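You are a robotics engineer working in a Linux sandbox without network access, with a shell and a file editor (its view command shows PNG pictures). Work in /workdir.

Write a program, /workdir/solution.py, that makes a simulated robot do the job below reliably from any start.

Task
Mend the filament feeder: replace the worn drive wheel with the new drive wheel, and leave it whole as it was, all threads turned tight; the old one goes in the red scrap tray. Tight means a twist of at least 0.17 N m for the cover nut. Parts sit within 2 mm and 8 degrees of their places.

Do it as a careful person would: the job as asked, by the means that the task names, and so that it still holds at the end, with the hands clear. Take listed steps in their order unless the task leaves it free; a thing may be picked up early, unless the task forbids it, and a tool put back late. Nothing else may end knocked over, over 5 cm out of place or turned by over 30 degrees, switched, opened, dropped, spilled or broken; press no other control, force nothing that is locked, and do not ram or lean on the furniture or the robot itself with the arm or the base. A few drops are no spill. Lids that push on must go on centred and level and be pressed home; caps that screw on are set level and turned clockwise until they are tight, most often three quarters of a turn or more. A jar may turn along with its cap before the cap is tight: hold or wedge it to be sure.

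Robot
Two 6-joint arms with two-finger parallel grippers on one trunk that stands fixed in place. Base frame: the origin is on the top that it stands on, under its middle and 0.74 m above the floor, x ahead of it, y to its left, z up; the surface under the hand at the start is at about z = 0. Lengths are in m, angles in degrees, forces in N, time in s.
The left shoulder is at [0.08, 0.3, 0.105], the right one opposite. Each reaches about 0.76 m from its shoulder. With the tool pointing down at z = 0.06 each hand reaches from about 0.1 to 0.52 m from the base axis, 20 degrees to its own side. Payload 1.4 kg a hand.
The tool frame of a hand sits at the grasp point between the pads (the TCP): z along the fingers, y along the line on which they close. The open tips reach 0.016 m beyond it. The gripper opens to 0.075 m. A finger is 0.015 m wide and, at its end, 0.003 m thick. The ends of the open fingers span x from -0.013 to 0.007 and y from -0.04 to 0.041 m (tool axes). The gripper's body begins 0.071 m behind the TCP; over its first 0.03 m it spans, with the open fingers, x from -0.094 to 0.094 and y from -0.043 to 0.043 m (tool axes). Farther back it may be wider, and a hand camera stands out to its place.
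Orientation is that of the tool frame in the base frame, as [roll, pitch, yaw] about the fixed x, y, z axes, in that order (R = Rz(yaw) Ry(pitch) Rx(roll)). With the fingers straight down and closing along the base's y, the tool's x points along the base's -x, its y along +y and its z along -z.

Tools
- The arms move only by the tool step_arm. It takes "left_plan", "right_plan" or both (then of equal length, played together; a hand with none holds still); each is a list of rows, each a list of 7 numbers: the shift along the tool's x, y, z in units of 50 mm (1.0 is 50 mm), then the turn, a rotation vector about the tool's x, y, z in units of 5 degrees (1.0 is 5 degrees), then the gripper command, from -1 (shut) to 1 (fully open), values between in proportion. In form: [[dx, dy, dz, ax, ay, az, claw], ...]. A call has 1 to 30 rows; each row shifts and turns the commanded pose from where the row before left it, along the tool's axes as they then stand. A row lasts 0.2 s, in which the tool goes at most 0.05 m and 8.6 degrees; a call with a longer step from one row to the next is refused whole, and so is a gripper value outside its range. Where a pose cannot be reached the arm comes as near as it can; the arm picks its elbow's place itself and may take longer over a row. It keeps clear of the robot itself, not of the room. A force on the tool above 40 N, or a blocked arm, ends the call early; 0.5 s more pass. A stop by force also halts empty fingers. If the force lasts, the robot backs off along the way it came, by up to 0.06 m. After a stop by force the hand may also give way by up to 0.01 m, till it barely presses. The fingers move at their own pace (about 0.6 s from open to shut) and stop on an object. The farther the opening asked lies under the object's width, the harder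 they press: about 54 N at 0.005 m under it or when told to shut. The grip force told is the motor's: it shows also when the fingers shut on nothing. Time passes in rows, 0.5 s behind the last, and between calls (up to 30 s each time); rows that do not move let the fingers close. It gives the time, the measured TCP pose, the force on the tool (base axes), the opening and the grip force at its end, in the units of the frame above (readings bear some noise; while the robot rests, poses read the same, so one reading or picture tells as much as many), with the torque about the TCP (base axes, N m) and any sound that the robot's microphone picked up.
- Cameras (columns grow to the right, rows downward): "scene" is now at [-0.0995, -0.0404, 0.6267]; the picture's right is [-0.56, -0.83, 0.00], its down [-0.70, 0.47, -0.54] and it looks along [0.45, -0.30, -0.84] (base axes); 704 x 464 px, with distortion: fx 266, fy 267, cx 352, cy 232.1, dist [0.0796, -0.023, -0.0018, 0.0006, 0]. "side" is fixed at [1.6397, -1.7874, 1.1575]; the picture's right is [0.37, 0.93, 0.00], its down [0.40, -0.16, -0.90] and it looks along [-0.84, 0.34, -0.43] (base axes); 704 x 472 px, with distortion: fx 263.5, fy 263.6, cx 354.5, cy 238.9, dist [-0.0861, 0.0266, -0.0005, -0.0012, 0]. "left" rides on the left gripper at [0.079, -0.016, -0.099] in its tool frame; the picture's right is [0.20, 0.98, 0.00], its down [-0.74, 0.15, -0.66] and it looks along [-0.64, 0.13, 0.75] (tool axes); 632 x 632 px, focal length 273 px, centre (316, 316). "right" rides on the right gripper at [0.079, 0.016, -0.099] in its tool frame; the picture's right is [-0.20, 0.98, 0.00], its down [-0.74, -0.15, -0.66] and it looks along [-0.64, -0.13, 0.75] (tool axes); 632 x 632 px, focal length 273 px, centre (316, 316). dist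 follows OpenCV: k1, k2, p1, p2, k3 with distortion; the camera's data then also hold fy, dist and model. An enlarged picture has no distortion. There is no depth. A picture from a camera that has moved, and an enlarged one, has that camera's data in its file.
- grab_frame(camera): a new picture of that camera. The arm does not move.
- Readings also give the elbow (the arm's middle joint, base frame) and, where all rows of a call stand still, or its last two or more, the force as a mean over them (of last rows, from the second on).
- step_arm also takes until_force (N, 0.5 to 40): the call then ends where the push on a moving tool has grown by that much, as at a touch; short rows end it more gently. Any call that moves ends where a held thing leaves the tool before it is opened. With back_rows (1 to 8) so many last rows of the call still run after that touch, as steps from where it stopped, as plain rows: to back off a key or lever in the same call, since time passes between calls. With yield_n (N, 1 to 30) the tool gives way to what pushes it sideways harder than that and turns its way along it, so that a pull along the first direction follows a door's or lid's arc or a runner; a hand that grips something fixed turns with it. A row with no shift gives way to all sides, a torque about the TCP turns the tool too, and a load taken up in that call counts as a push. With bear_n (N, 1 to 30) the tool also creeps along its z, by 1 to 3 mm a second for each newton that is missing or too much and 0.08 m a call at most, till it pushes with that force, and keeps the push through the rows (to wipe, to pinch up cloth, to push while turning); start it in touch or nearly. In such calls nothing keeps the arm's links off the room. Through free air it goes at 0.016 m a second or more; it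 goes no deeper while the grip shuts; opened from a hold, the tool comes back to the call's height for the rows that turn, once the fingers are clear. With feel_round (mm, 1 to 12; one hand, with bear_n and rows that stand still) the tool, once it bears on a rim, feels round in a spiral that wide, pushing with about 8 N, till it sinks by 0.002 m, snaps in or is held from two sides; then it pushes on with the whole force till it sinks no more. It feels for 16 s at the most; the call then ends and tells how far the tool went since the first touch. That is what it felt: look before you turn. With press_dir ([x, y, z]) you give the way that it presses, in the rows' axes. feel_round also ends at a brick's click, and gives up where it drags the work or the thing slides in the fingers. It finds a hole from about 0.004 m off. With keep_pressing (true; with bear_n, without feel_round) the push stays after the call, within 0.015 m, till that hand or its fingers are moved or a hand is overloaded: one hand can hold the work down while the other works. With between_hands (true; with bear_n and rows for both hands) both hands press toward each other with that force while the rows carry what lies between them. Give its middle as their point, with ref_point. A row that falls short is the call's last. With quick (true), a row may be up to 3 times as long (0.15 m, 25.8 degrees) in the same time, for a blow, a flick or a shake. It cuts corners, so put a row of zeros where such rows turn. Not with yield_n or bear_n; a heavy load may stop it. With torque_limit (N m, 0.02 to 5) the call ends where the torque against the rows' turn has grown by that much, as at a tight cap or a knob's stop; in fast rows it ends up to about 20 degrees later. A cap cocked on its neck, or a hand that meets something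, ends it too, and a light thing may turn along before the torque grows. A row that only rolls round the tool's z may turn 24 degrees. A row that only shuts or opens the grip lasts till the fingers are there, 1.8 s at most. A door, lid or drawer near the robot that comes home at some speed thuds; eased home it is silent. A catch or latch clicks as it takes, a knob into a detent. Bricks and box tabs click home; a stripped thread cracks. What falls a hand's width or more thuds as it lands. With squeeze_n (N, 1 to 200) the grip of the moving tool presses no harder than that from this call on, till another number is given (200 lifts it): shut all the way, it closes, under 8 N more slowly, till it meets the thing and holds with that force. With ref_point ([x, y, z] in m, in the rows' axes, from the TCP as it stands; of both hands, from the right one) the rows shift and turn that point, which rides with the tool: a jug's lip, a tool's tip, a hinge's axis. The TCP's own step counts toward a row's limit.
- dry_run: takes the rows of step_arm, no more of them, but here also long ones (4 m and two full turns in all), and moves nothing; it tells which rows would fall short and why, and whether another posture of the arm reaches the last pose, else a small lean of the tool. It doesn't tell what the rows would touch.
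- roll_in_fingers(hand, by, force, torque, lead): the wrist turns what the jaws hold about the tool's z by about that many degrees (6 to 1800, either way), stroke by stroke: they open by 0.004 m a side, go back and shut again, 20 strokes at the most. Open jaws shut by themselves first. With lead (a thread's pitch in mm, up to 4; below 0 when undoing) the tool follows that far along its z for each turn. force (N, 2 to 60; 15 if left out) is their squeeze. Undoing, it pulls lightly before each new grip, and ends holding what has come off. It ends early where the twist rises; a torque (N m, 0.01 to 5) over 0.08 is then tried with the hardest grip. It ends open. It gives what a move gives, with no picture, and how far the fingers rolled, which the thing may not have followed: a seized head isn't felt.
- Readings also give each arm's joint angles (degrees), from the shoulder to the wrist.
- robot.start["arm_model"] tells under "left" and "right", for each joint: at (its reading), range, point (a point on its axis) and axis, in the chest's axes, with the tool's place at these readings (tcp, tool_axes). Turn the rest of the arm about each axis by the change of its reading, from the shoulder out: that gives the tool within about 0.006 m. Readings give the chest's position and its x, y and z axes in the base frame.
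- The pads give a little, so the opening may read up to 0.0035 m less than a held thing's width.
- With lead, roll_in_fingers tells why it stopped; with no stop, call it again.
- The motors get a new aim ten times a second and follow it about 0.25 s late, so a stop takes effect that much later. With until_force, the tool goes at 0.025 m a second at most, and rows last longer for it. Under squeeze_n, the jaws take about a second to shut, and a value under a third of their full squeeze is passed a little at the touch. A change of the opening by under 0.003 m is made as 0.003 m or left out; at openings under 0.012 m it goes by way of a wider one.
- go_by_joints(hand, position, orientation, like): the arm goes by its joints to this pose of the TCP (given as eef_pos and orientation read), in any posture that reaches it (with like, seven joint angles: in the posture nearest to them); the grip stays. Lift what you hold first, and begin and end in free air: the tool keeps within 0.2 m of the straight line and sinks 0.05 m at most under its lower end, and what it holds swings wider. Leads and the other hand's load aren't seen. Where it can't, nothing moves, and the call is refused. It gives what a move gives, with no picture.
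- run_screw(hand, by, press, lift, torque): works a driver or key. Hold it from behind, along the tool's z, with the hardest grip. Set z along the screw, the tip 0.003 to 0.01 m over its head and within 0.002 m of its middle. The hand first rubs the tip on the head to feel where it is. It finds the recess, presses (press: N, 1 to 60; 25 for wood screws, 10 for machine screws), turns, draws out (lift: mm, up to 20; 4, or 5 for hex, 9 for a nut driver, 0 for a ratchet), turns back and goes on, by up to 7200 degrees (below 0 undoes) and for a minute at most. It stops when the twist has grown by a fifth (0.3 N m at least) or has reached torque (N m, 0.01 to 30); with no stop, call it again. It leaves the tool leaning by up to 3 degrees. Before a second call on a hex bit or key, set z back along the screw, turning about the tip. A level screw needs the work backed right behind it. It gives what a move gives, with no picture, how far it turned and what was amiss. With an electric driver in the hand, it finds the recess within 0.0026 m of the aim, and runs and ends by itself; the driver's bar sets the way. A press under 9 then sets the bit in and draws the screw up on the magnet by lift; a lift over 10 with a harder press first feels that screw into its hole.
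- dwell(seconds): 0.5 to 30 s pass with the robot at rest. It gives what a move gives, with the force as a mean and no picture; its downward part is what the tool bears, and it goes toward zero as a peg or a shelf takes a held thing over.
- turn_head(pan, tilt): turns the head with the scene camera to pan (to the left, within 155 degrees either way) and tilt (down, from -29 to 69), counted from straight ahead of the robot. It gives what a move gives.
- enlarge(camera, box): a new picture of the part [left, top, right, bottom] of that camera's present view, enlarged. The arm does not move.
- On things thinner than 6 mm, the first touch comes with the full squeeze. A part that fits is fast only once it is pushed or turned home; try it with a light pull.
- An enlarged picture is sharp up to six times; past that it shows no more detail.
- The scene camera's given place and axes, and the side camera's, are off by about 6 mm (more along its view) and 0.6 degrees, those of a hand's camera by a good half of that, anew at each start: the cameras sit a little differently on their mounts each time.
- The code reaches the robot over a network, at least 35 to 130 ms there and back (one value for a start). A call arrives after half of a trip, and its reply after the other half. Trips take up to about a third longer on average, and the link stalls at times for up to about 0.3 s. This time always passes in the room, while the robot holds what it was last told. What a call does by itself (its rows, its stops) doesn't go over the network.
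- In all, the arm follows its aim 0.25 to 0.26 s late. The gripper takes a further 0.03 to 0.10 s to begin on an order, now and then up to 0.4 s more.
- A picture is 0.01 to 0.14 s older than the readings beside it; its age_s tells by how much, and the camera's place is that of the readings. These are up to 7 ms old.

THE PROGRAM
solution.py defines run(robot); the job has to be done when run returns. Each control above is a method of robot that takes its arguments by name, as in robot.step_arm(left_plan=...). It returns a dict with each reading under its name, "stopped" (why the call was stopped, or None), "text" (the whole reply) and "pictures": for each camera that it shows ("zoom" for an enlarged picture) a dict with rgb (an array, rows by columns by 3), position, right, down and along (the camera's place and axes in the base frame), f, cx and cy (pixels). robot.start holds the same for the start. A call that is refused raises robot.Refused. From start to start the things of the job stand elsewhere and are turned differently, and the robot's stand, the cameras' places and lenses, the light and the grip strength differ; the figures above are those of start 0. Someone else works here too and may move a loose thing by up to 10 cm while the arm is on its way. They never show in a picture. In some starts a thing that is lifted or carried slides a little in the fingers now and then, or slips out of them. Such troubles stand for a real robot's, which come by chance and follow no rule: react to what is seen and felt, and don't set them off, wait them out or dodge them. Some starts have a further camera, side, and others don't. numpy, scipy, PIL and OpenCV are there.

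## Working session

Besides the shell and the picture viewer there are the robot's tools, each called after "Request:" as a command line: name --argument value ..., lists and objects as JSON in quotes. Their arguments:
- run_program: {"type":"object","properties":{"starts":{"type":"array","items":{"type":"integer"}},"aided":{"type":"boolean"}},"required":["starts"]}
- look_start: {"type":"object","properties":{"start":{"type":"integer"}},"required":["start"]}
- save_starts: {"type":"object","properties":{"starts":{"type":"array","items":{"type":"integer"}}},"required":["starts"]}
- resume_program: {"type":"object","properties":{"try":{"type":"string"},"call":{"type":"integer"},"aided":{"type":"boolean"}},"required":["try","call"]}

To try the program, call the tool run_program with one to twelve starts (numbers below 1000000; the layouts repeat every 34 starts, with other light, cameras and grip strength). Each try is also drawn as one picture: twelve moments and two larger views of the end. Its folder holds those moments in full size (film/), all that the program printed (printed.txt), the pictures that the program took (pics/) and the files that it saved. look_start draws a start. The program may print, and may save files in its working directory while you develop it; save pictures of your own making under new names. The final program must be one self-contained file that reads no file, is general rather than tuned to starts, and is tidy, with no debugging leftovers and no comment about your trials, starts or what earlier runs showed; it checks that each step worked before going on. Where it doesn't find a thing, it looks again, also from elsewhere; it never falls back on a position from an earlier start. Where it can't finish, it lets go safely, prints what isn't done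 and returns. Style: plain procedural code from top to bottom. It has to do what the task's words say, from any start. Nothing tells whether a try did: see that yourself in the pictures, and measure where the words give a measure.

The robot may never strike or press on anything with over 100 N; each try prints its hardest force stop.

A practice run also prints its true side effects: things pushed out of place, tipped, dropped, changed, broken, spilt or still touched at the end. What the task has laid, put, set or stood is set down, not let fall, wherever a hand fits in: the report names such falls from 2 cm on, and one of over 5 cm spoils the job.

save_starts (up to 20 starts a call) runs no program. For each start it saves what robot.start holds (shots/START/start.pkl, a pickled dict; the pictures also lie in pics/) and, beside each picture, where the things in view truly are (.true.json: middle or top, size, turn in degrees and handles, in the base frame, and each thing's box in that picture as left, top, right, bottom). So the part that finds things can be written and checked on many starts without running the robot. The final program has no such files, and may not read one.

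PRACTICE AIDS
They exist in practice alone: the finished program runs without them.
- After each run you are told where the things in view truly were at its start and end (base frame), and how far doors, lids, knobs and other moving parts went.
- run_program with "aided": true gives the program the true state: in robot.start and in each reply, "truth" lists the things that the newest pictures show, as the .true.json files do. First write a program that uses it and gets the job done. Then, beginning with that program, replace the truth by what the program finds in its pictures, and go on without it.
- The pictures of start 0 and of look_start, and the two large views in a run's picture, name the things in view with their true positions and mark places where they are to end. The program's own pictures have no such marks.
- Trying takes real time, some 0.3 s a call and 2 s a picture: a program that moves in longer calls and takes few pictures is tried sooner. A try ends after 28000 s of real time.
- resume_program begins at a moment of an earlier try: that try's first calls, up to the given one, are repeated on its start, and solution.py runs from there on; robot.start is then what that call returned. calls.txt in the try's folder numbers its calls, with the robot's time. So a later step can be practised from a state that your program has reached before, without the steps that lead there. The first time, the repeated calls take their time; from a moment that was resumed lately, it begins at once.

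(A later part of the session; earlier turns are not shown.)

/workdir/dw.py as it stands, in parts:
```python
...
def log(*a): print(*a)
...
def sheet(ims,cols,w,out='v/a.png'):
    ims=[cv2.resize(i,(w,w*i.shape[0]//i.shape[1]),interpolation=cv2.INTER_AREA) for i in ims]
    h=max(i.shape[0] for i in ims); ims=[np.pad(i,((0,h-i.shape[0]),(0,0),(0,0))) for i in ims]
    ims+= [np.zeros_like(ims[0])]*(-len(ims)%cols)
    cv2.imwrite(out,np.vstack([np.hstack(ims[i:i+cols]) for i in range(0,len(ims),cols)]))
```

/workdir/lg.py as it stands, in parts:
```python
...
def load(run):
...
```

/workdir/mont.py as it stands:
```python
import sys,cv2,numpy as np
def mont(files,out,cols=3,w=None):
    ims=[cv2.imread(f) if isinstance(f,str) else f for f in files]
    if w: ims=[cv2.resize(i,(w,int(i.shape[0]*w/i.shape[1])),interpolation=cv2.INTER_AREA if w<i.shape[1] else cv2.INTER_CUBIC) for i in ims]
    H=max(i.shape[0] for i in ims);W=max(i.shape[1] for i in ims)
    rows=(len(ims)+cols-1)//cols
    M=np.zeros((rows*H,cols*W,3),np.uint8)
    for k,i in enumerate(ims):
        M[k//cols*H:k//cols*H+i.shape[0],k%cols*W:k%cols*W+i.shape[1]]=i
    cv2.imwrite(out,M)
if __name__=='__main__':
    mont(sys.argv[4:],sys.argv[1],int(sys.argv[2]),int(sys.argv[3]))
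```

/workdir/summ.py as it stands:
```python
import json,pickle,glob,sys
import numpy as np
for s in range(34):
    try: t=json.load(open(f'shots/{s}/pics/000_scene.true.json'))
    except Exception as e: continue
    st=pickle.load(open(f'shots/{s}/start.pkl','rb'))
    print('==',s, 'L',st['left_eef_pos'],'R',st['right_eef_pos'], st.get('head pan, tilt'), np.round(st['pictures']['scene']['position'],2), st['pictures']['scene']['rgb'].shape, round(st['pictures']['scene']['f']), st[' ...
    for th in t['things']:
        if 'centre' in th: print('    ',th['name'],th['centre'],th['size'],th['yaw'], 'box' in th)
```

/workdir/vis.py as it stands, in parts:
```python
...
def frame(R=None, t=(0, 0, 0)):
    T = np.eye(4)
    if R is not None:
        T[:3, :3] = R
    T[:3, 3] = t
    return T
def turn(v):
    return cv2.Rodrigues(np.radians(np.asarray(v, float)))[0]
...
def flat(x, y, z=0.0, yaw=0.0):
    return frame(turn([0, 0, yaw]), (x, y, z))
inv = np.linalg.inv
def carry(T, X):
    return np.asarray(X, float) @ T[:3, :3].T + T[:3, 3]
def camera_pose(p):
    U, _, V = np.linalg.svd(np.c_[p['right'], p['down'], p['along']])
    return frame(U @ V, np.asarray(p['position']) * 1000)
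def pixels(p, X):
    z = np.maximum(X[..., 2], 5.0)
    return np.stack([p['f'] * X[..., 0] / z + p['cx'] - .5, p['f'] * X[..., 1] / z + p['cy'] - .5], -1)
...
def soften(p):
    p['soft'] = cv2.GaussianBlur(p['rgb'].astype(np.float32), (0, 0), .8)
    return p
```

View /workdir/v/a.png

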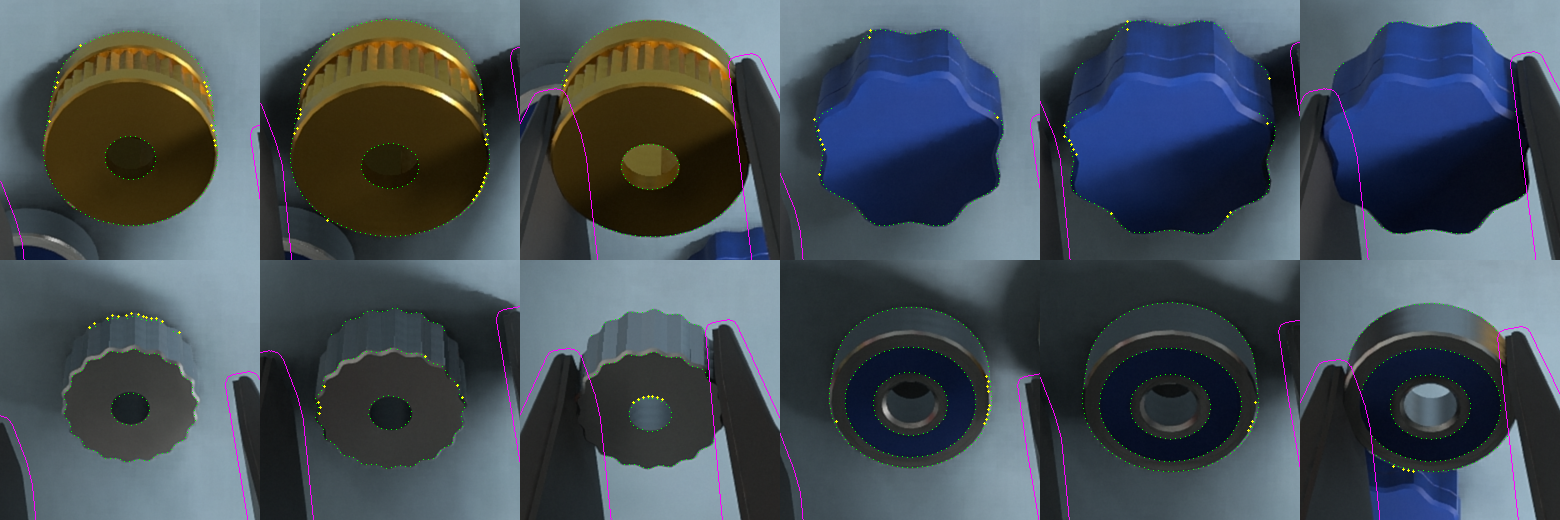

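```bash
cd /workdir && python3 summ.py | cut -c1-200; ls shots/0 shots/0/pics; python3 -c "
import pickle
s=pickle.load(open('shots/4/start.pkl','rb')); print({k:v for k,v in s['pictures']['scene'].items() if k!='rgb'}); print([k for k in s])
for n in range(0,34,3):
    s=pickle.load(open(f'shots/{n}/start.pkl','rb')); p=s['pictures']['scene']; print(n,s['head pan, tilt'],p['position'],p['f'],p['rgb'].shape,p.get('model'),list(s['pictures']), s['pictures']['left']['f'],s['pictures']['left']['rgb'].shape)
"; python3 mont.py v/a.png 3 530 shots/{4,5,7,21,25,27}/pics/000_scene.png
```

```text
== 0 L [0.306, 0.2943, 0.1244] R [0.3971, -0.294, 0.1224] [-33.7, 57.4] [-0.1  -0.04  0.63] (464, 704, 3) 266 (632, 632, 3) 273
     new drive wheel [0.256, -0.086, 0.009] [0.03, 0.03, 0.018] -29.0 True
     feeder cover [0.322, -0.212, 0.074] [0.116, 0.044, 0.009] -52.0 True
     cover nut [0.294, -0.175, 0.085] [0.024, 0.024, 0.012] -52.0 True
     cover nut [0.35, -0.248, 0.085] [0.024, 0.024, 0.012] -52.0 True
     feed knob [0.322, -0.212, 0.089] [0.032, 0.032, 0.016] -52.0 True
     masking tape [0.301, 0.429, 0.013] [0.112, 0.112, 0.025] -52.0 True
     red scrap tray [0.51, -0.366, 0.015] [0.15, 0.11, 0.03] -79.0 True
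     leaflet [0.59, -0.065, 0.133] [0.42, 0.193, 0.265] -46.0 True
== 1 L [0.3872, 0.2181, 0.1248] R [0.3981, -0.2947, 0.1218] [-27.2, 55.2] [-0.09 -0.03  0.63] (464, 704, 3) 279 (632, 632, 3) 273
     new drive wheel [0.444, -0.439, 0.009] [0.03, 0.03, 0.018] -134.0 True
     feeder cover [0.353, -0.233, 0.074] [0.116, 0.044, 0.009] -39.0 True
     cover nut [0.317, -0.204, 0.085] [0.024, 0.024, 0.012] -39.0 True
     cover nut [0.388, -0.262, 0.085] [0.024, 0.024, 0.012] -39.0 True
     feed knob [0.353, -0.233, 0.089] [0.032, 0.032, 0.016] -39.0 True
     red scrap tray [0.527, -0.343, 0.015] [0.15, 0.11, 0.03] 7.0 True
     masking tape [0.19, 0.387, 0.013] [0.112, 0.112, 0.025] -39.0 True
     leaflet [0.598, -0.048, 0.133] [0.42, 0.193, 0.265] -37.0 True
== 2 L [0.3961, 0.2937, 0.1192] R [0.3979, -0.2944, 0.1214] [-12.0, 46.4] [-0.08 -0.02  0.64] (464, 704, 3) 318 (632, 632, 3) 273
     new drive wheel [0.297, -0.226, 0.009] [0.03, 0.03, 0.018] -136.0 True
     feeder cover [0.295, -0.07, 0.074] [0.116, 0.044, 0.009] -7.0 True
     cover nut [0.249, -0.065, 0.085] [0.024, 0.024, 0.012] -7.0 True
     cover nut [0.34, -0.076, 0.085] [0.024, 0.024, 0.012] -7.0 True
     feed knob [0.295, -0.07, 0.089] [0.032, 0.032, 0.016] -7.0 True
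     leaflet [0.334, 0.096, 0.133] [0.42, 0.193, 0.265] -7.0 True
     red scrap tray [0.579, -0.163, 0.015] [0.15, 0.11, 0.03] -69.0 True
     notepad [0.802, 0.222, 0.004] [0.21, 0.297, 0.008] 81.0 True
== 3 L [0.3972, 0.2941, 0.1173] R [0.3883, -0.2195, 0.1241] [3.4, 60.1] [-0.09  0.    0.62] (464, 704, 3) 318 (632, 632, 3) 273
     new drive wheel [0.196, 0.101, 0.009] [0.03, 0.03, 0.018] -111.0 True
     feeder cover [0.311, 0.17, 0.074] [0.116, 0.044, 0.009] -133.0 True
     cover nut [0.342, 0.204, 0.085] [0.024, 0.024, 0.012] -133.0 True
     cover nut [0.28, 0.136, 0.085] [0.024, 0.024, 0.012] -133.0 True
     feed knob [0.311, 0.17, 0.089] [0.032, 0.032, 0.016] -133.0 True
     notepad [0.252, -0.413, 0.004] [0.21, 0.297, 0.008] -45.0 True
     red scrap tray [0.238, -0.037, 0.015] [0.15, 0.11, 0.03] -147.0 True
     leaflet [0.572, 0.017, 0.133] [0.42, 0.193, 0.265] -134.0 True
== 4 L [0.3057, 0.2942, 0.1215] R [0.3975, -0.295, 0.1214] [-38.2, 49.7] [-0.1  -0.05  0.64] (464, 704, 3) 271 (632, 632, 3) 273
     new drive wheel [0.399, -0.126, 0.009] [0.03, 0.03, 0.018] 8.0 True
     feeder cover [0.377, -0.199, 0.074] [0.116, 0.044, 0.009] -35.0 True
     cover nut [0.339, -0.173, 0.085] [0.024, 0.024, 0.012] -35.0 True
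     cover nut [0.414, -0.226, 0.085] [0.024, 0.024, 0.012] -35.0 True
     feed knob [0.377, -0.199, 0.089] [0.032, 0.032, 0.016] -35.0 True
     worn drive wheel [0.377, -0.199, 0.051] [0.03, 0.03, 0.018] -35.0 False
     red scrap tray [0.486, -0.306, 0.015] [0.15, 0.11, 0.03] -37.0 True
     masking tape [0.166, 0.407, 0.013] [0.112, 0.112, 0.025] -35.0 False
     leaflet [0.552, 0.067, 0.133] [0.42, 0.193, 0.265] -29.0 True
== 5 L [0.3971, 0.2942, 0.1137] R [0.3975, -0.2944, 0.1212] [-17.4, 48.8] [-0.08 -0.02  0.64] (464, 704, 3) 272 (632, 632, 3) 273
     new drive wheel [0.48, -0.178, 0.009] [0.03, 0.03, 0.018] -28.0 True
     feeder cover [0.368, -0.195, 0.074] [0.116, 0.044, 0.009] 148.0 True
     cover nut [0.407, -0.219, 0.085] [0.024, 0.024, 0.012] 148.0 True
     cover nut [0.329, -0.171, 0.085] [0.024, 0.024, 0.012] 148.0 True
     feed knob [0.368, -0.195, 0.089] [0.032, 0.032, 0.016] 148.0 True
     worn drive wheel [0.368, -0.195, 0.051] [0.03, 0.03, 0.018] 148.0 False
     leaflet [0.313, -0.495, 0.133] [0.42, 0.193, 0.265] 157.0 True
     red scrap tray [0.238, -0.079, 0.015] [0.15, 0.11, 0.03] -51.0 True
== 6 L [0.3063, 0.2944, 0.1218] R [0.3984, -0.2945, 0.1213] [-17.4, 54.6] [-0.09 -0.02  0.63] (464, 704, 3) 290 (632, 632, 3) 273
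     new drive wheel [0.414, -0.46, 0.009] [0.03, 0.03, 0.018] 122.0 True
     feeder cover [0.313, -0.211, 0.074] [0.116, 0.044, 0.009] -48.0 True
     cover nut [0.282, -0.177, 0.085] [0.024, 0.024, 0.012] -48.0 True
     cover nut [0.344, -0.245, 0.085] [0.024, 0.024, 0.012] -48.0 True
     feed knob [0.313, -0.211, 0.089] [0.032, 0.032, 0.016] -48.0 True
     red scrap tray [0.502, -0.304, 0.015] [0.15, 0.11, 0.03] -53.0 True
     masking tape [0.245, 0.426, 0.013] [0.112, 0.112, 0.025] -48.0 True
     leaflet [0.483, -0.005, 0.133] [0.42, 0.193, 0.265] -49.0 True
== 7 L [0.3972, 0.2935, 0.1147] R [0.3975, -0.2937, 0.1245] [26.5, 62.2] [-0.1   0.03  0.62] (464, 704, 3) 319 (632, 632, 3) 273
     new drive wheel [0.171, 0.21, 0.009] [0.03, 0.03, 0.018] -132.0 True
     feeder cover [0.296, 0.201, 0.074] [0.116, 0.044, 0.009] -120.0 True
     cover nut [0.319, 0.241, 0.085] [0.024, 0.024, 0.012] -120.0 True
     cover nut [0.273, 0.161, 0.085] [0.024, 0.024, 0.012] -120.0 True
     feed knob [0.296, 0.201, 0.089] [0.032, 0.032, 0.016] -120.0 True
     notepad [0.362, -0.381, 0.004] [0.21, 0.297, 0.008] -32.0 True
     leaflet [0.565, 0.078, 0.133] [0.42, 0.193, 0.265] -133.0 True
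     red scrap tray [0.187, -0.015, 0.015] [0.15, 0.11, 0.03] 53.0 True
     pen pot [0.223, -0.671, 0.049] [0.08, 0.08, 0.098] -120.0 False
== 8 L [0.3965, 0.294, 0.1138] R [0.3978, -0.2946, 0.1211] [-7.5, 57.0] [-0.09 -0.01  0.63] (464, 704, 3) 256 (632, 632, 3) 273
     new drive wheel [0.178, -0.183, 0.009] [0.03, 0.03, 0.018] 110.0 True
     feeder cover [0.296, -0.142, 0.074] [0.116, 0.044, 0.009] -81.0 True
     cover nut [0.289, -0.097, 0.085] [0.024, 0.024, 0.012] -81.0 True
     cover nut [0.303, -0.188, 0.085] [0.024, 0.024, 0.012] -81.0 True
     feed knob [0.296, -0.142, 0.089] [0.032, 0.032, 0.016] -81.0 True
     worn drive wheel [0.296, -0.142, 0.051] [0.03, 0.03, 0.018] -81.0 True
     red scrap tray [0.364, -0.352, 0.015] [0.15, 0.11, 0.03] -87.0 True
     masking tape [0.588, 0.429, 0.013] [0.112, 0.112, 0.025] -81.0 True
     leaflet [0.592, -0.117, 0.133] [0.42, 0.193, 0.265] -79.0 True
     notepad [0.713, -0.554, 0.004] [0.21, 0.297, 0.008] 7.0 True
== 9 L [0.3879, 0.2205, 0.1401] R [0.3977, -0.2943, 0.1271] [-36.7, 44.9] [-0.09 -0.05  0.64] (464, 704, 3) 287 (632, 632, 3) 273
     new drive wheel [0.291, -0.315, 0.009] [0.03, 0.03, 0.018] 41.0 True
     feeder cover [0.301, -0.184, 0.074] [0.116, 0.044, 0.009] -43.0 True
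     cover nut [0.268, -0.152, 0.085] [0.024, 0.024, 0.012] -43.0 True
     cover nut [0.335, -0.215, 0.085] [0.024, 0.024, 0.012] -43.0 True
     feed knob [0.301, -0.184, 0.089] [0.032, 0.032, 0.016] -43.0 True
     red scrap tray [0.449, -0.418, 0.015] [0.15, 0.11, 0.03] -138.0 True
     leaflet [0.482, 0.014, 0.133] [0.42, 0.193, 0.265] -30.0 True
== 10 L [0.3981, 0.294, 0.1068] R [0.3881, -0.2196, 0.1212] [9.1, 59.6] [-0.09  0.01  0.62] (464, 704, 3) 352 (632, 632, 3) 273
     new drive wheel [0.108, 0.088, 0.009] [0.03, 0.03, 0.018] -159.0 True
     feeder cover [0.298, 0.211, 0.074] [0.116, 0.044, 0.009] -128.0 True
     cover nut [0.326, 0.247, 0.085] [0.024, 0.024, 0.012] -128.0 True
     cover nut [0.27, 0.174, 0.085] [0.024, 0.024, 0.012] -128.0 True
     feed knob [0.298, 0.211, 0.089] [0.032, 0.032, 0.016] -128.0 True
     notepad [0.288, -0.375, 0.004] [0.21, 0.297, 0.008] -40.0 True
     red scrap tray [0.232, -0.018, 0.015] [0.15, 0.11, 0.03] -124.0 True
     leaflet [0.546, 0.03, 0.133] [0.42, 0.193, 0.265] -141.0 True
== 11 L [0.3059, 0.2948, 0.145] R [0.3975, -0.2949, 0.122] [-43.0, 56.3] [-0.11 -0.05  0.63] (464, 704, 3) 324 (632, 632, 3) 273
     new drive wheel [0.308, -0.352, 0.009] [0.03, 0.03, 0.018] -110.0 True
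     feeder cover [0.337, -0.183, 0.074] [0.116, 0.044, 0.009] -38.0 True
     cover nut [0.3, -0.155, 0.085] [0.024, 0.024, 0.012] -38.0 True
     cover nut [0.373, -0.211, 0.085] [0.024, 0.024, 0.012] -38.0 True
     feed knob [0.337, -0.183, 0.089] [0.032, 0.032, 0.016] -38.0 True
     worn drive wheel [0.337, -0.183, 0.051] [0.03, 0.03, 0.018] -38.0 False
     red scrap tray [0.525, -0.263, 0.015] [0.15, 0.11, 0.03] -62.0 True
     masking tape [0.153, 0.431, 0.013] [0.112, 0.112, 0.025] -38.0 False
     leaflet [0.588, 0.032, 0.133] [0.42, 0.193, 0.265] -40.0 True
== 12 L [0.3878, 0.22, 0.1242] R [0.3978, -0.2944, 0.1213] [-18.3, 48.0] [-0.08 -0.03  0.64] (464, 704, 3) 308 (632, 632, 3) 273
     new drive wheel [0.167, -0.193, 0.009] [0.03, 0.03, 0.018] -29.0 True
     feeder cover [0.278, -0.126, 0.074] [0.116, 0.044, 0.009] -36.0 True
     cover nut [0.241, -0.098, 0.085] [0.024, 0.024, 0.012] -36.0 True
     cover nut [0.316, -0.153, 0.085] [0.024, 0.024, 0.012] -36.0 True
     feed knob [0.278, -0.126, 0.089] [0.032, 0.032, 0.016] -36.0 True
     red scrap tray [0.371, -0.311, 0.015] [0.15, 0.11, 0.03] 176.0 True
     leaflet [0.348, 0.029, 0.133] [0.42, 0.193, 0.265] -27.0 True
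== 13 L [0.3969, 0.2938, 0.1148] R [0.3974, -0.2947, 0.1221] [-4.7, 53.5] [-0.08 -0.01  0.63] (464, 704, 3) 288 (632, 632, 3) 273
     new drive wheel [0.204, 0.205, 0.009] [0.03, 0.03, 0.018] 60.0 True
     feeder cover [0.33, 0.242, 0.074] [0.116, 0.044, 0.009] -122.0 True
     cover nut [0.354, 0.281, 0.085] [0.024, 0.024, 0.012] -122.0 True
     cover nut [0.305, 0.203, 0.085] [0.024, 0.024, 0.012] -122.0 True
     feed knob [0.33, 0.242, 0.089] [0.032, 0.032, 0.016] -122.0 True
     notepad [0.377, -0.342, 0.004] [0.21, 0.297, 0.008] -34.0 True
     red scrap tray [0.304, 0.065, 0.015] [0.15, 0.11, 0.03] -107.0 True
     leaflet [0.555, 0.067, 0.133] [0.42, 0.193, 0.265] -121.0 True
     pen pot [0.229, -0.626, 0.049] [0.08, 0.08, 0.098] -122.0 True
== 14 L [0.3969, 0.294, 0.1135] R [0.3977, -0.2943, 0.1213] [-8.7, 62.1] [-0.09 -0.01  0.62] (464, 704, 3) 301 (632, 632, 3) 273
     new drive wheel [0.21, 0.195, 0.009] [0.03, 0.03, 0.018] 121.0 True
     feeder cover [0.298, 0.182, 0.074] [0.116, 0.044, 0.009] -122.0 True
     cover nut [0.323, 0.221, 0.085] [0.024, 0.024, 0.012] -122.0 True
     cover nut [0.274, 0.143, 0.085] [0.024, 0.024, 0.012] -122.0 True
     feed knob [0.298, 0.182, 0.089] [0.032, 0.032, 0.016] -122.0 True
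     notepad [0.347, -0.402, 0.004] [0.21, 0.297, 0.008] -34.0 True
     leaflet [0.531, 0.008, 0.133] [0.42, 0.193, 0.265] -125.0 True
     red scrap tray [0.273, -0.004, 0.015] [0.15, 0.11, 0.03] -129.0 True
     pen pot [0.199, -0.687, 0.049] [0.08, 0.08, 0.098] -122.0 True
== 15 L [0.3976, 0.2936, 0.1136] R [0.3882, -0.22, 0.1215] [16.8, 58.6] [-0.09  0.02  0.63] (464, 704, 3) 305 (632, 632, 3) 273
     new drive wheel [0.2, 0.348, 0.009] [0.03, 0.03, 0.018] 16.0 True
     feeder cover [0.32, 0.213, 0.074] [0.116, 0.044, 0.009] -130.0 True
     cover nut [0.349, 0.248, 0.085] [0.024, 0.024, 0.012] -130.0 True
     cover nut [0.291, 0.177, 0.085] [0.024, 0.024, 0.012] -130.0 True
     feed knob [0.32, 0.213, 0.089] [0.032, 0.032, 0.016] -130.0 True
     notepad [0.29, -0.372, 0.004] [0.21, 0.297, 0.008] -42.0 True
     leaflet [0.62, 0.098, 0.133] [0.42, 0.193, 0.265] -116.0 True
     red scrap tray [0.198, 0.068, 0.015] [0.15, 0.11, 0.03] -98.0 True
== 16 L [0.3877, 0.221, 0.125] R [0.3981, -0.2942, 0.1213] [-34.8, 55.1] [-0.1  -0.04  0.63] (464, 704, 3) 288 (632, 632, 3) 273
     new drive wheel [0.302, -0.331, 0.009] [0.03, 0.03, 0.018] -23.0 True
     feeder cover [0.313, -0.225, 0.074] [0.116, 0.044, 0.009] -51.0 True
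     cover nut [0.284, -0.189, 0.085] [0.024, 0.024, 0.012] -51.0 True
     cover nut [0.342, -0.261, 0.085] [0.024, 0.024, 0.012] -51.0 True
     feed knob [0.313, -0.225, 0.089] [0.032, 0.032, 0.016] -51.0 True
     red scrap tray [0.495, -0.311, 0.015] [0.15, 0.11, 0.03] -40.0 True
     masking tape [0.277, 0.415, 0.013] [0.112, 0.112, 0.025] -51.0 True
     leaflet [0.522, -0.019, 0.133] [0.42, 0.193, 0.265] -46.0 True
== 17 L [0.3876, 0.2207, 0.1303] R [0.3977, -0.2947, 0.1219] [-44.5, 43.3] [-0.1  -0.06  0.65] (464, 704, 3) 324 (632, 632, 3) 273
     new drive wheel [0.342, -0.368, 0.009] [0.03, 0.03, 0.018] -70.0 True
     feeder cover [0.304, -0.242, 0.074] [0.116, 0.044, 0.009] -51.0 True
     cover nut [0.275, -0.206, 0.085] [0.024, 0.024, 0.012] -51.0 True
     cover nut [0.333, -0.278, 0.085] [0.024, 0.024, 0.012] -51.0 True
     feed knob [0.304, -0.242, 0.089] [0.032, 0.032, 0.016] -51.0 True
     red scrap tray [0.481, -0.425, 0.015] [0.15, 0.11, 0.03] -66.0 True
     masking tape [0.267, 0.398, 0.013] [0.112, 0.112, 0.025] -51.0 False
     leaflet [0.537, -0.037, 0.133] [0.42, 0.193, 0.265] -53.0 True
== 18 L [0.306, 0.2951, 0.13] R [0.3983, -0.2951, 0.1213] [-23.9, 61.7] [-0.1  -0.03  0.62] (464, 704, 3) 313 (632, 632, 3) 273
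     new drive wheel [0.287, -0.148, 0.009] [0.03, 0.03, 0.018] -36.0 True
     feeder cover [0.337, -0.239, 0.074] [0.116, 0.044, 0.009] -48.0 True
     cover nut [0.306, -0.205, 0.085] [0.024, 0.024, 0.012] -48.0 True
     cover nut [0.368, -0.273, 0.085] [0.024, 0.024, 0.012] -48.0 True
     feed knob [0.337, -0.239, 0.089] [0.032, 0.032, 0.016] -48.0 True
     masking tape [0.265, 0.398, 0.013] [0.112, 0.112, 0.025] -48.0 True
     red scrap tray [0.295, -0.403, 0.015] [0.15, 0.11, 0.03] -115.0 True
     leaflet [0.517, -0.031, 0.133] [0.42, 0.193, 0.265] -59.0 True
== 19 L [0.3877, 0.2194, 0.1312] R [0.3976, -0.2942, 0.1212] [-8.8, 47.8] [-0.08 -0.01  0.64] (464, 704, 3) 333 (632, 632, 3) 273
     new drive wheel [0.234, -0.292, 0.009] [0.03, 0.03, 0.018] 111.0 True
     feeder cover [0.315, -0.223, 0.074] [0.116, 0.044, 0.009] -47.0 True
     cover nut [0.284, -0.189, 0.085] [0.024, 0.024, 0.012] -47.0 True
     cover nut [0.346, -0.256, 0.085] [0.024, 0.024, 0.012] -47.0 True
     feed knob [0.315, -0.223, 0.089] [0.032, 0.032, 0.016] -47.0 True
     red scrap tray [0.52, -0.38, 0.015] [0.15, 0.11, 0.03] -44.0 True
     masking tape [0.237, 0.414, 0.013] [0.112, 0.112, 0.025] -47.0 True
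     leaflet [0.494, -0.029, 0.133] [0.42, 0.193, 0.265] -48.0 True
== 20 L [0.2986, 0.2433, 0.1273] R [0.3982, -0.294, 0.1219] [-46.7, 54.3] [-0.11 -0.06  0.63] (464, 704, 3) 321 (632, 632, 3) 273
     new drive wheel [0.234, -0.211, 0.009] [0.03, 0.03, 0.018] 52.0 True
     feeder cover [0.373, -0.256, 0.074] [0.116, 0.044, 0.009] -37.0 True
     cover nut [0.336, -0.228, 0.085] [0.024, 0.024, 0.012] -37.0 True
     cover nut [0.41, -0.283, 0.085] [0.024, 0.024, 0.012] -37.0 True
     feed knob [0.373, -0.256, 0.089] [0.032, 0.032, 0.016] -37.0 True
     red scrap tray [0.549, -0.318, 0.015] [0.15, 0.11, 0.03] -36.0 True
     masking tape [0.178, 0.355, 0.013] [0.112, 0.112, 0.025] -37.0 False
     leaflet [0.368, -0.031, 0.133] [0.42, 0.193, 0.265] -39.0 True
== 21 L [0.3973, 0.2937, 0.1145] R [0.3876, -0.2202, 0.1217] [-8.0, 55.6] [-0.09 -0.01  0.63] (464, 704, 3) 342 (632, 632, 3) 273
     new drive wheel [0.279, 0.108, 0.009] [0.03, 0.03, 0.018] -6.0 True
     feeder cover [0.318, 0.206, 0.074] [0.116, 0.044, 0.009] -126.0 True
     cover nut [0.345, 0.243, 0.085] [0.024, 0.024, 0.012] -126.0 True
     cover nut [0.291, 0.168, 0.085] [0.024, 0.024, 0.012] -126.0 True
     feed knob [0.318, 0.206, 0.089] [0.032, 0.032, 0.016] -126.0 True
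     notepad [0.328, -0.38, 0.004] [0.21, 0.297, 0.008] -38.0 True
     leaflet [0.559, 0.083, 0.133] [0.42, 0.193, 0.265] -126.0 True
     red scrap tray [0.198, -0.013, 0.015] [0.15, 0.11, 0.03] 176.0 True
== 22 L [0.3055, 0.2948, 0.1198] R [0.3978, -0.2938, 0.1216] [-12.5, 56.3] [-0.09 -0.02  0.63] (464, 704, 3) 339 (632, 632, 3) 273
     new drive wheel [0.19, -0.087, 0.009] [0.03, 0.03, 0.018] -57.0 True
     feeder cover [0.278, -0.105, 0.074] [0.116, 0.044, 0.009] -10.0 True
     cover nut [0.233, -0.096, 0.085] [0.024, 0.024, 0.012] -10.0 True
     cover nut [0.324, -0.113, 0.085] [0.024, 0.024, 0.012] -10.0 True
     feed knob [0.278, -0.105, 0.089] [0.032, 0.032, 0.016] -10.0 True
     leaflet [0.403, 0.147, 0.133] [0.42, 0.193, 0.265] -4.0 True
     red scrap tray [0.461, -0.135, 0.015] [0.15, 0.11, 0.03] 24.0 True
== 23 L [0.3976, 0.2935, 0.1194] R [0.3867, -0.217, 0.1259] [29.4, 55.9] [-0.1   0.04  0.63] (464, 704, 3) 327 (632, 632, 3) 273
     new drive wheel [0.166, 0.189, 0.009] [0.03, 0.03, 0.018] 130.0 True
     feeder cover [0.279, 0.253, 0.074] [0.116, 0.044, 0.009] -124.0 True
     cover nut [0.304, 0.292, 0.085] [0.024, 0.024, 0.012] -124.0 True
     cover nut [0.253, 0.215, 0.085] [0.024, 0.024, 0.012] -124.0 True
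     feed knob [0.279, 0.253, 0.089] [0.032, 0.032, 0.016] -124.0 True
     notepad [0.309, -0.332, 0.004] [0.21, 0.297, 0.008] -36.0 True
     leaflet [0.51, 0.137, 0.133] [0.42, 0.193, 0.265] -122.0 True
     red scrap tray [0.178, 0.018, 0.015] [0.15, 0.11, 0.03] -122.0 True
== 24 L [0.3976, 0.2943, 0.114] R [0.3975, -0.2949, 0.1213] [-50.1, 52.0] [-0.11 -0.06  0.63] (464, 704, 3) 305 (632, 632, 3) 273
     new drive wheel [0.332, -0.174, 0.009] [0.03, 0.03, 0.018] -138.0 True
     feeder cover [0.36, -0.289, 0.074] [0.116, 0.044, 0.009] 140.0 True
     cover nut [0.395, -0.319, 0.085] [0.024, 0.024, 0.012] 140.0 True
     cover nut [0.325, -0.26, 0.085] [0.024, 0.024, 0.012] 140.0 True
     feed knob [0.36, -0.289, 0.089] [0.032, 0.032, 0.016] 140.0 True
     red scrap tray [0.185, -0.172, 0.015] [0.15, 0.11, 0.03] 146.0 True
     leaflet [0.232, -0.564, 0.133] [0.42, 0.193, 0.265] 128.0 True
== 25 L [0.306, 0.2943, 0.1341] R [0.3982, -0.2942, 0.1219] [-3.9, 63.6] [-0.1  -0.    0.62] (464, 704, 3) 275 (632, 632, 3) 273
     new drive wheel [0.086, 0.061, 0.009] [0.03, 0.03, 0.018] 37.0 True
     feeder cover [0.168, 0.206, 0.074] [0.116, 0.044, 0.009] -100.0 True
     cover nut [0.176, 0.251, 0.085] [0.024, 0.024, 0.012] -100.0 True
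     cover nut [0.16, 0.161, 0.085] [0.024, 0.024, 0.012] -100.0 True
     feed knob [0.168, 0.206, 0.089] [0.032, 0.032, 0.016] -100.0 True
     notepad [0.432, -0.317, 0.004] [0.21, 0.297, 0.008] -12.0 True
     leaflet [0.492, 0.27, 0.133] [0.42, 0.193, 0.265] -109.0 True
     red scrap tray [0.208, 0.034, 0.015] [0.15, 0.11, 0.03] -76.0 True
     pen pot [0.402, -0.637, 0.049] [0.08, 0.08, 0.098] -100.0 True
== 26 L [0.3976, 0.294, 0.1175] R [0.3058, -0.2945, 0.1244] [-16.5, 64.0] [-0.1  -0.02  0.62] (464, 704, 3) 270 (632, 632, 3) 273
     new drive wheel [0.125, 0.104, 0.009] [0.03, 0.03, 0.018] -104.0 True
     feeder cover [0.25, 0.135, 0.074] [0.116, 0.044, 0.009] -128.0 True
     cover nut [0.278, 0.171, 0.085] [0.024, 0.024, 0.012] -128.0 True
     cover nut [0.222, 0.099, 0.085] [0.024, 0.024, 0.012] -128.0 True
     feed knob [0.25, 0.135, 0.089] [0.032, 0.032, 0.016] -128.0 True
     notepad [0.237, -0.451, 0.004] [0.21, 0.297, 0.008] -40.0 True
     red scrap tray [0.205, -0.07, 0.015] [0.15, 0.11, 0.03] -119.0 True
     leaflet [0.562, 0.039, 0.133] [0.42, 0.193, 0.265] -118.0 True
== 27 L [0.3968, 0.2944, 0.1147] R [0.3971, -0.2948, 0.122] [-6.8, 48.9] [-0.08 -0.01  0.64] (464, 704, 3) 348 (632, 632, 3) 273
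     new drive wheel [0.217, -0.163, 0.009] [0.03, 0.03, 0.018] 8.0 True
     feeder cover [0.284, -0.137, 0.074] [0.116, 0.044, 0.009] -77.0 True
     cover nut [0.273, -0.092, 0.085] [0.024, 0.024, 0.012] -77.0 True
     cover nut [0.294, -0.181, 0.085] [0.024, 0.024, 0.012] -77.0 True
     feed knob [0.284, -0.137, 0.089] [0.032, 0.032, 0.016] -77.0 True
     worn drive wheel [0.284, -0.137, 0.051] [0.03, 0.03, 0.018] -77.0 True
     red scrap tray [0.33, -0.285, 0.015] [0.15, 0.11, 0.03] -171.0 True
     masking tape [0.529, 0.456, 0.013] [0.112, 0.112, 0.025] -77.0 True
     leaflet [0.589, -0.032, 0.133] [0.42, 0.193, 0.265] -78.0 True
     notepad [0.733, -0.513, 0.004] [0.21, 0.297, 0.008] 11.0 True
== 28 L [0.306, 0.294, 0.1164] R [0.398, -0.2946, 0.1223] [-48.6, 56.8] [-0.11 -0.06  0.63] (464, 704, 3) 283 (632, 632, 3) 273
     new drive wheel [0.378, -0.205, 0.009] [0.03, 0.03, 0.018] 30.0 True
     feeder cover [0.318, -0.247, 0.074] [0.116, 0.044, 0.009] -51.0 True
     cover nut [0.289, -0.211, 0.085] [0.024, 0.024, 0.012] -51.0 True
     cover nut [0.348, -0.282, 0.085] [0.024, 0.024, 0.012] -51.0 True
     feed knob [0.318, -0.247, 0.089] [0.032, 0.032, 0.016] -51.0 True
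     masking tape [0.278, 0.393, 0.013] [0.112, 0.112, 0.025] -51.0 True
     leaflet [0.527, -0.146, 0.133] [0.42, 0.193, 0.265] -47.0 True
     red scrap tray [0.237, -0.417, 0.015] [0.15, 0.11, 0.03] 169.0 True
== 29 L [0.3875, 0.2207, 0.1257] R [0.3984, -0.294, 0.1215] [-40.3, 48.9] [-0.1  -0.05  0.64] (464, 704, 3) 271 (632, 632, 3) 273
     new drive wheel [0.255, -0.307, 0.009] [0.03, 0.03, 0.018] -83.0 True
     feeder cover [0.299, -0.204, 0.074] [0.116, 0.044, 0.009] -57.0 True
     cover nut [0.274, -0.166, 0.085] [0.024, 0.024, 0.012] -57.0 True
     cover nut [0.324, -0.243, 0.085] [0.024, 0.024, 0.012] -57.0 True
     feed knob [0.299, -0.204, 0.089] [0.032, 0.032, 0.016] -57.0 True
     red scrap tray [0.46, -0.369, 0.015] [0.15, 0.11, 0.03] -66.0 True
     masking tape [0.329, 0.436, 0.013] [0.112, 0.112, 0.025] -57.0 True
     leaflet [0.61, -0.083, 0.133] [0.42, 0.193, 0.265] -50.0 True
== 30 L [0.3058, 0.2946, 0.1158] R [0.3975, -0.2951, 0.1216] [-34.8, 43.6] [-0.09 -0.05  0.65] (464, 704, 3) 335 (632, 632, 3) 273
     new drive wheel [0.392, -0.355, 0.009] [0.03, 0.03, 0.018] 160.0 True
     feeder cover [0.337, -0.197, 0.074] [0.116, 0.044, 0.009] -42.0 True
     cover nut [0.303, -0.166, 0.085] [0.024, 0.024, 0.012] -42.0 True
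     cover nut [0.371, -0.228, 0.085] [0.024, 0.024, 0.012] -42.0 True
     feed knob [0.337, -0.197, 0.089] [0.032, 0.032, 0.016] -42.0 True
     worn drive wheel [0.337, -0.197, 0.051] [0.03, 0.03, 0.018] -42.0 False
     red scrap tray [0.497, -0.221, 0.015] [0.15, 0.11, 0.03] 49.0 True
     masking tape [0.202, 0.43, 0.013] [0.112, 0.112, 0.025] -42.0 False
     leaflet [0.565, 0.007, 0.133] [0.42, 0.193, 0.265] -36.0 True
== 31 L [0.3872, 0.2186, 0.1142] R [0.3977, -0.2954, 0.1213] [-10.9, 61.9] [-0.09 -0.01  0.62] (464, 704, 3) 316 (632, 632, 3) 273
     new drive wheel [0.305, -0.186, 0.009] [0.03, 0.03, 0.018] -125.0 True
     feeder cover [0.224, -0.122, 0.074] [0.116, 0.044, 0.009] -31.0 True
     cover nut [0.185, -0.098, 0.085] [0.024, 0.024, 0.012] -31.0 True
     cover nut [0.264, -0.146, 0.085] [0.024, 0.024, 0.012] -31.0 True
     feed knob [0.224, -0.122, 0.089] [0.032, 0.032, 0.016] -31.0 True
     red scrap tray [0.354, -0.293, 0.015] [0.15, 0.11, 0.03] 55.0 True
     leaflet [0.371, 0.038, 0.133] [0.42, 0.193, 0.265] -27.0 True
== 32 L [0.3066, 0.2945, 0.1202] R [0.397, -0.2947, 0.1247] [-25.0, 50.9] [-0.09 -0.03  0.64] (464, 704, 3) 343 (632, 632, 3) 273
     new drive wheel [0.333, -0.349, 0.009] [0.03, 0.03, 0.018] -103.0 True
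     feeder cover [0.368, -0.203, 0.074] [0.116, 0.044, 0.009] -38.0 True
     cover nut [0.332, -0.175, 0.085] [0.024, 0.024, 0.012] -38.0 True
     cover nut [0.405, -0.232, 0.085] [0.024, 0.024, 0.012] -38.0 True
     feed knob [0.368, -0.203, 0.089] [0.032, 0.032, 0.016] -38.0 True
     worn drive wheel [0.368, -0.203, 0.051] [0.03, 0.03, 0.018] -38.0 False
     masking tape [0.191, 0.413, 0.013] [0.112, 0.112, 0.025] -38.0 True
     red scrap tray [0.511, -0.418, 0.015] [0.15, 0.11, 0.03] 177.0 True
     leaflet [0.551, -0.08, 0.133] [0.42, 0.193, 0.265] -27.0 True
== 33 L [0.398, 0.2943, 0.1143] R [0.3883, -0.2206, 0.1211] [3.5, 61.2] [-0.09  0.    0.62] (464, 704, 3) 359 (632, 632, 3) 273
     new drive wheel [0.186, 0.136, 0.009] [0.03, 0.03, 0.018] -26.0 True
     feeder cover [0.284, 0.186, 0.074] [0.116, 0.044, 0.009] -130.0 True
     cover nut [0.314, 0.221, 0.085] [0.024, 0.024, 0.012] -130.0 True
     cover nut [0.254, 0.151, 0.085] [0.024, 0.024, 0.012] -130.0 True
     feed knob [0.284, 0.186, 0.089] [0.032, 0.032, 0.016] -130.0 True
     notepad [0.248, -0.399, 0.004] [0.21, 0.297, 0.008] -42.0 True
     leaflet [0.51, 0.017, 0.133] [0.42, 0.193, 0.265] -136.0 True
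     red scrap tray [0.22, -0.014, 0.015] [0.15, 0.11, 0.03] -139.0 True
shots/0:
pics
start.pkl

shots/0/pics:
000_left.json
000_left.png
000_left.true.json
000_right.json
000_right.png
000_right.true.json
000_scene.json
000_scene.png
000_scene.true.json
000_side.json
000_side.png
000_side.true.json
{'position': array([-0.0963, -0.0501,  0.637 ]), 'right': array([-0.6182, -0.786 ,  0.    ]), 'down': array([-0.5995,  0.4715, -0.6467]), 'along': array([ 0.5083, -0.3998, -0.7627]), 'f': 270.8, 'cx': 352.0, 'cy': 232.1, 'fy': 271.8, 'dist': array([ 0.0796, -0.023 , -0.0018,  0.0006,  0.    ]), 'model': 'radial', 'age_s': 0.089}
['stopped', 'text', 'time', 'left_eef_pos', 'left_orientation', 'left_contact_force', 'left_wrist_torque', 'left_grip_width', 'left_gripper_force', 'left_joint angles', 'left_elbow', 'right_eef_pos', 'right_orientation', 'right_contact_force', 'right_wrist_torque', 'right_grip_width', 'right_gripper_force', 'right_joint angles', 'right_elbow', 'chest position', 'chest axes', 'head pan, tilt', 'pictures', 'arm_model']
0 [-33.7, 57.4] [-0.0995 -0.0404  0.6267] 266.0 (464, 704, 3) radial ['scene', 'right', 'left', 'side'] 273.1 (632, 632, 3)
3 [3.4, 60.1] [-0.0907  0.0042  0.6233] 317.6 (464, 704, 3) radial ['scene', 'right', 'left'] 273.1 (632, 632, 3)
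6 [-17.4, 54.6] [-0.0875 -0.0227  0.6304] 289.9 (464, 704, 3) radial ['scene', 'right', 'left'] 273.1 (632, 632, 3)
9 [-36.7, 44.9] [-0.0913 -0.0511  0.6441] 287.0 (464, 704, 3) radial ['scene', 'right', 'left', 'side'] 273.1 (632, 632, 3)
12 [-18.3, 48.0] [-0.0814 -0.0259  0.6395] 308.1 (464, 704, 3) radial ['scene', 'right', 'left'] 273.1 (632, 632, 3)
15 [16.8, 58.6] [-0.0918  0.0207  0.6252] 305.2 (464, 704, 3) radial ['scene', 'right', 'left', 'side'] 273.1 (632, 632, 3)
18 [-23.9, 61.7] [-0.0983 -0.0274  0.6215] 312.8 (464, 704, 3) radial ['scene', 'right', 'left'] 273.1 (632, 632, 3)
21 [-8.0, 55.6] [-0.0859 -0.0105  0.6291] 341.7 (464, 704, 3) radial ['scene', 'right', 'left', 'side'] 273.1 (632, 632, 3)
24 [-50.1, 52.0] [-0.1095 -0.0604  0.6338] 305.1 (464, 704, 3) radial ['scene', 'right', 'left', 'side'] 273.1 (632, 632, 3)
27 [-6.8, 48.9] [-0.0787 -0.0096  0.6382] 348.1 (464, 704, 3) radial ['scene', 'right', 'left', 'side'] 273.1 (632, 632, 3)
30 [-34.8, 43.6] [-0.0889 -0.0494  0.646 ] 334.8 (464, 704, 3) radial ['scene', 'right', 'left', 'side'] 273.1 (632, 632, 3)
33 [3.5, 61.2] [-0.092   0.0042  0.6221] 358.9 (464, 704, 3) radial ['scene', 'right', 'left', 'side'] 273.1 (632, 632, 3)
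```

View /workdir/v/a.png

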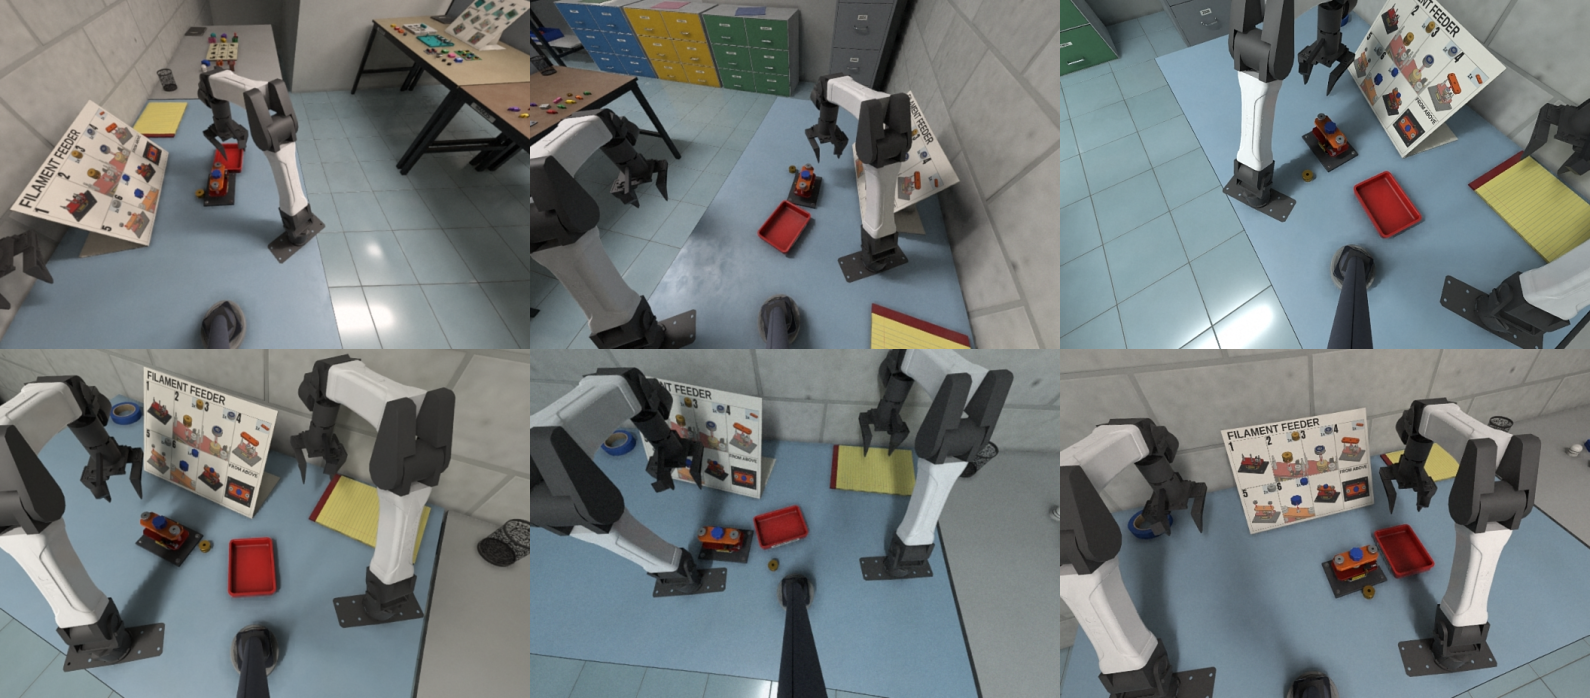

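```bash
cd /workdir
cat > t8.py <<'EOF'
exec(open('dw.py').read())
import pickle, json
def shot(n):
    s=pickle.load(open(f'shots/{n}/start.pkl','rb')); p=dict(s['pictures']['scene'])
    K=np.array([[p['f'],0,p['cx']-.5],[0,p['fy'],p['cy']-.5],[0,0,1]]); N=K.copy(); N[1,1]=p['f']
    p['rgb']=cv2.undistort(p['rgb'],K,p['dist'],None,N); soften(p); p['view']=inv(camera_pose(p))
    tr=json.load(open(f'shots/{n}/pics/000_scene.true.json'))
    tr=tr if isinstance(tr,list) else tr['things']
    return s,p,{t['name']:flat(t['centre'][0]*1e3,t['centre'][1]*1e3,0,t['yaw']) for t in tr if 'centre' in t}
if __name__=='__main__':
  ims=[]
  for n in (27,21,4,8,2,25):
    s,p,t=shot(n)
    a=np.radians(62)
    T=p['view']@t['leaflet']@frame(turn([62,0,0]),(0,-96,0))
    g=np.stack(np.meshgrid(np.arange(-250,250),np.arange(330,-30,-1)),-1); X=np.concatenate([g,0*g[...,:1]],-1)
    ims.append(cv2.remap(p['rgb'][...,::-1].copy(),pixels(p,carry(T,X)).astype(np.float32),None,cv2.INTER_CUBIC))
  sheet(ims,3,500)
  for n in range(34):
    s,p,t=shot(n)
    g=np.stack(np.meshgrid(np.arange(100,300,5),np.arange(-250,250,5),[0]),-1).reshape(-1,3); u=pixels(p,carry(p['view'],g)).round().astype(int); u=u[(u[:,1]<464)&(u[:,0]>0)&(u[:,0]<704)]
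    c=np.median(p['soft'][u[:,1],u[:,0]],0)
    T=p['view']@t['leaflet']@frame(turn([62,0,0]),(0,-96,0)); g=np.stack(np.meshgrid(np.arange(-200,200,5),np.arange(10,280,5),[0]),-1).reshape(-1,3); u=pixels(p,carry(T,g)).round().astype(int); u=u[(u[:,1]>0)&(u[:,0]>0)&(u[:,0]<704)]
    d=np.percentile(p['soft'][u[:,1],u[:,0]],70,0)
    if n%3==0: print(n,c.round(),d.round(),np.log(d/c))
EOF
python3 t8.py; cp t8.py shot.py
```

```text
0 [111. 122. 124.] [177. 162. 141.] [0.47 0.28 0.13]
3 [127. 149. 175.] [201. 209. 214.] [0.46 0.34 0.2 ]
6 [159. 184. 203.] [245. 241. 232.] [0.43 0.27 0.14]
9 [110. 128. 136.] [176. 169. 155.] [0.47 0.28 0.13]
12 [ 93. 108. 119.] [169. 168. 161.] [0.6  0.44 0.3 ]
15 [ 98. 116. 131.] [168. 170. 167.] [0.53 0.38 0.24]
18 [119. 143. 154.] [197. 196. 183.] [0.51 0.31 0.17]
21 [118. 129. 139.] [184. 179. 167.] [0.45 0.33 0.18]
24 [137. 146. 157.] [178. 170. 164.] [0.26 0.15 0.04]
27 [111. 129. 141.] [196. 187. 176.] [0.57 0.38 0.22]
30 [122. 144. 153.] [195. 190. 176.] [0.46 0.28 0.14]
33 [140. 142. 151.] [217. 208. 192.] [0.44 0.38 0.24]
```

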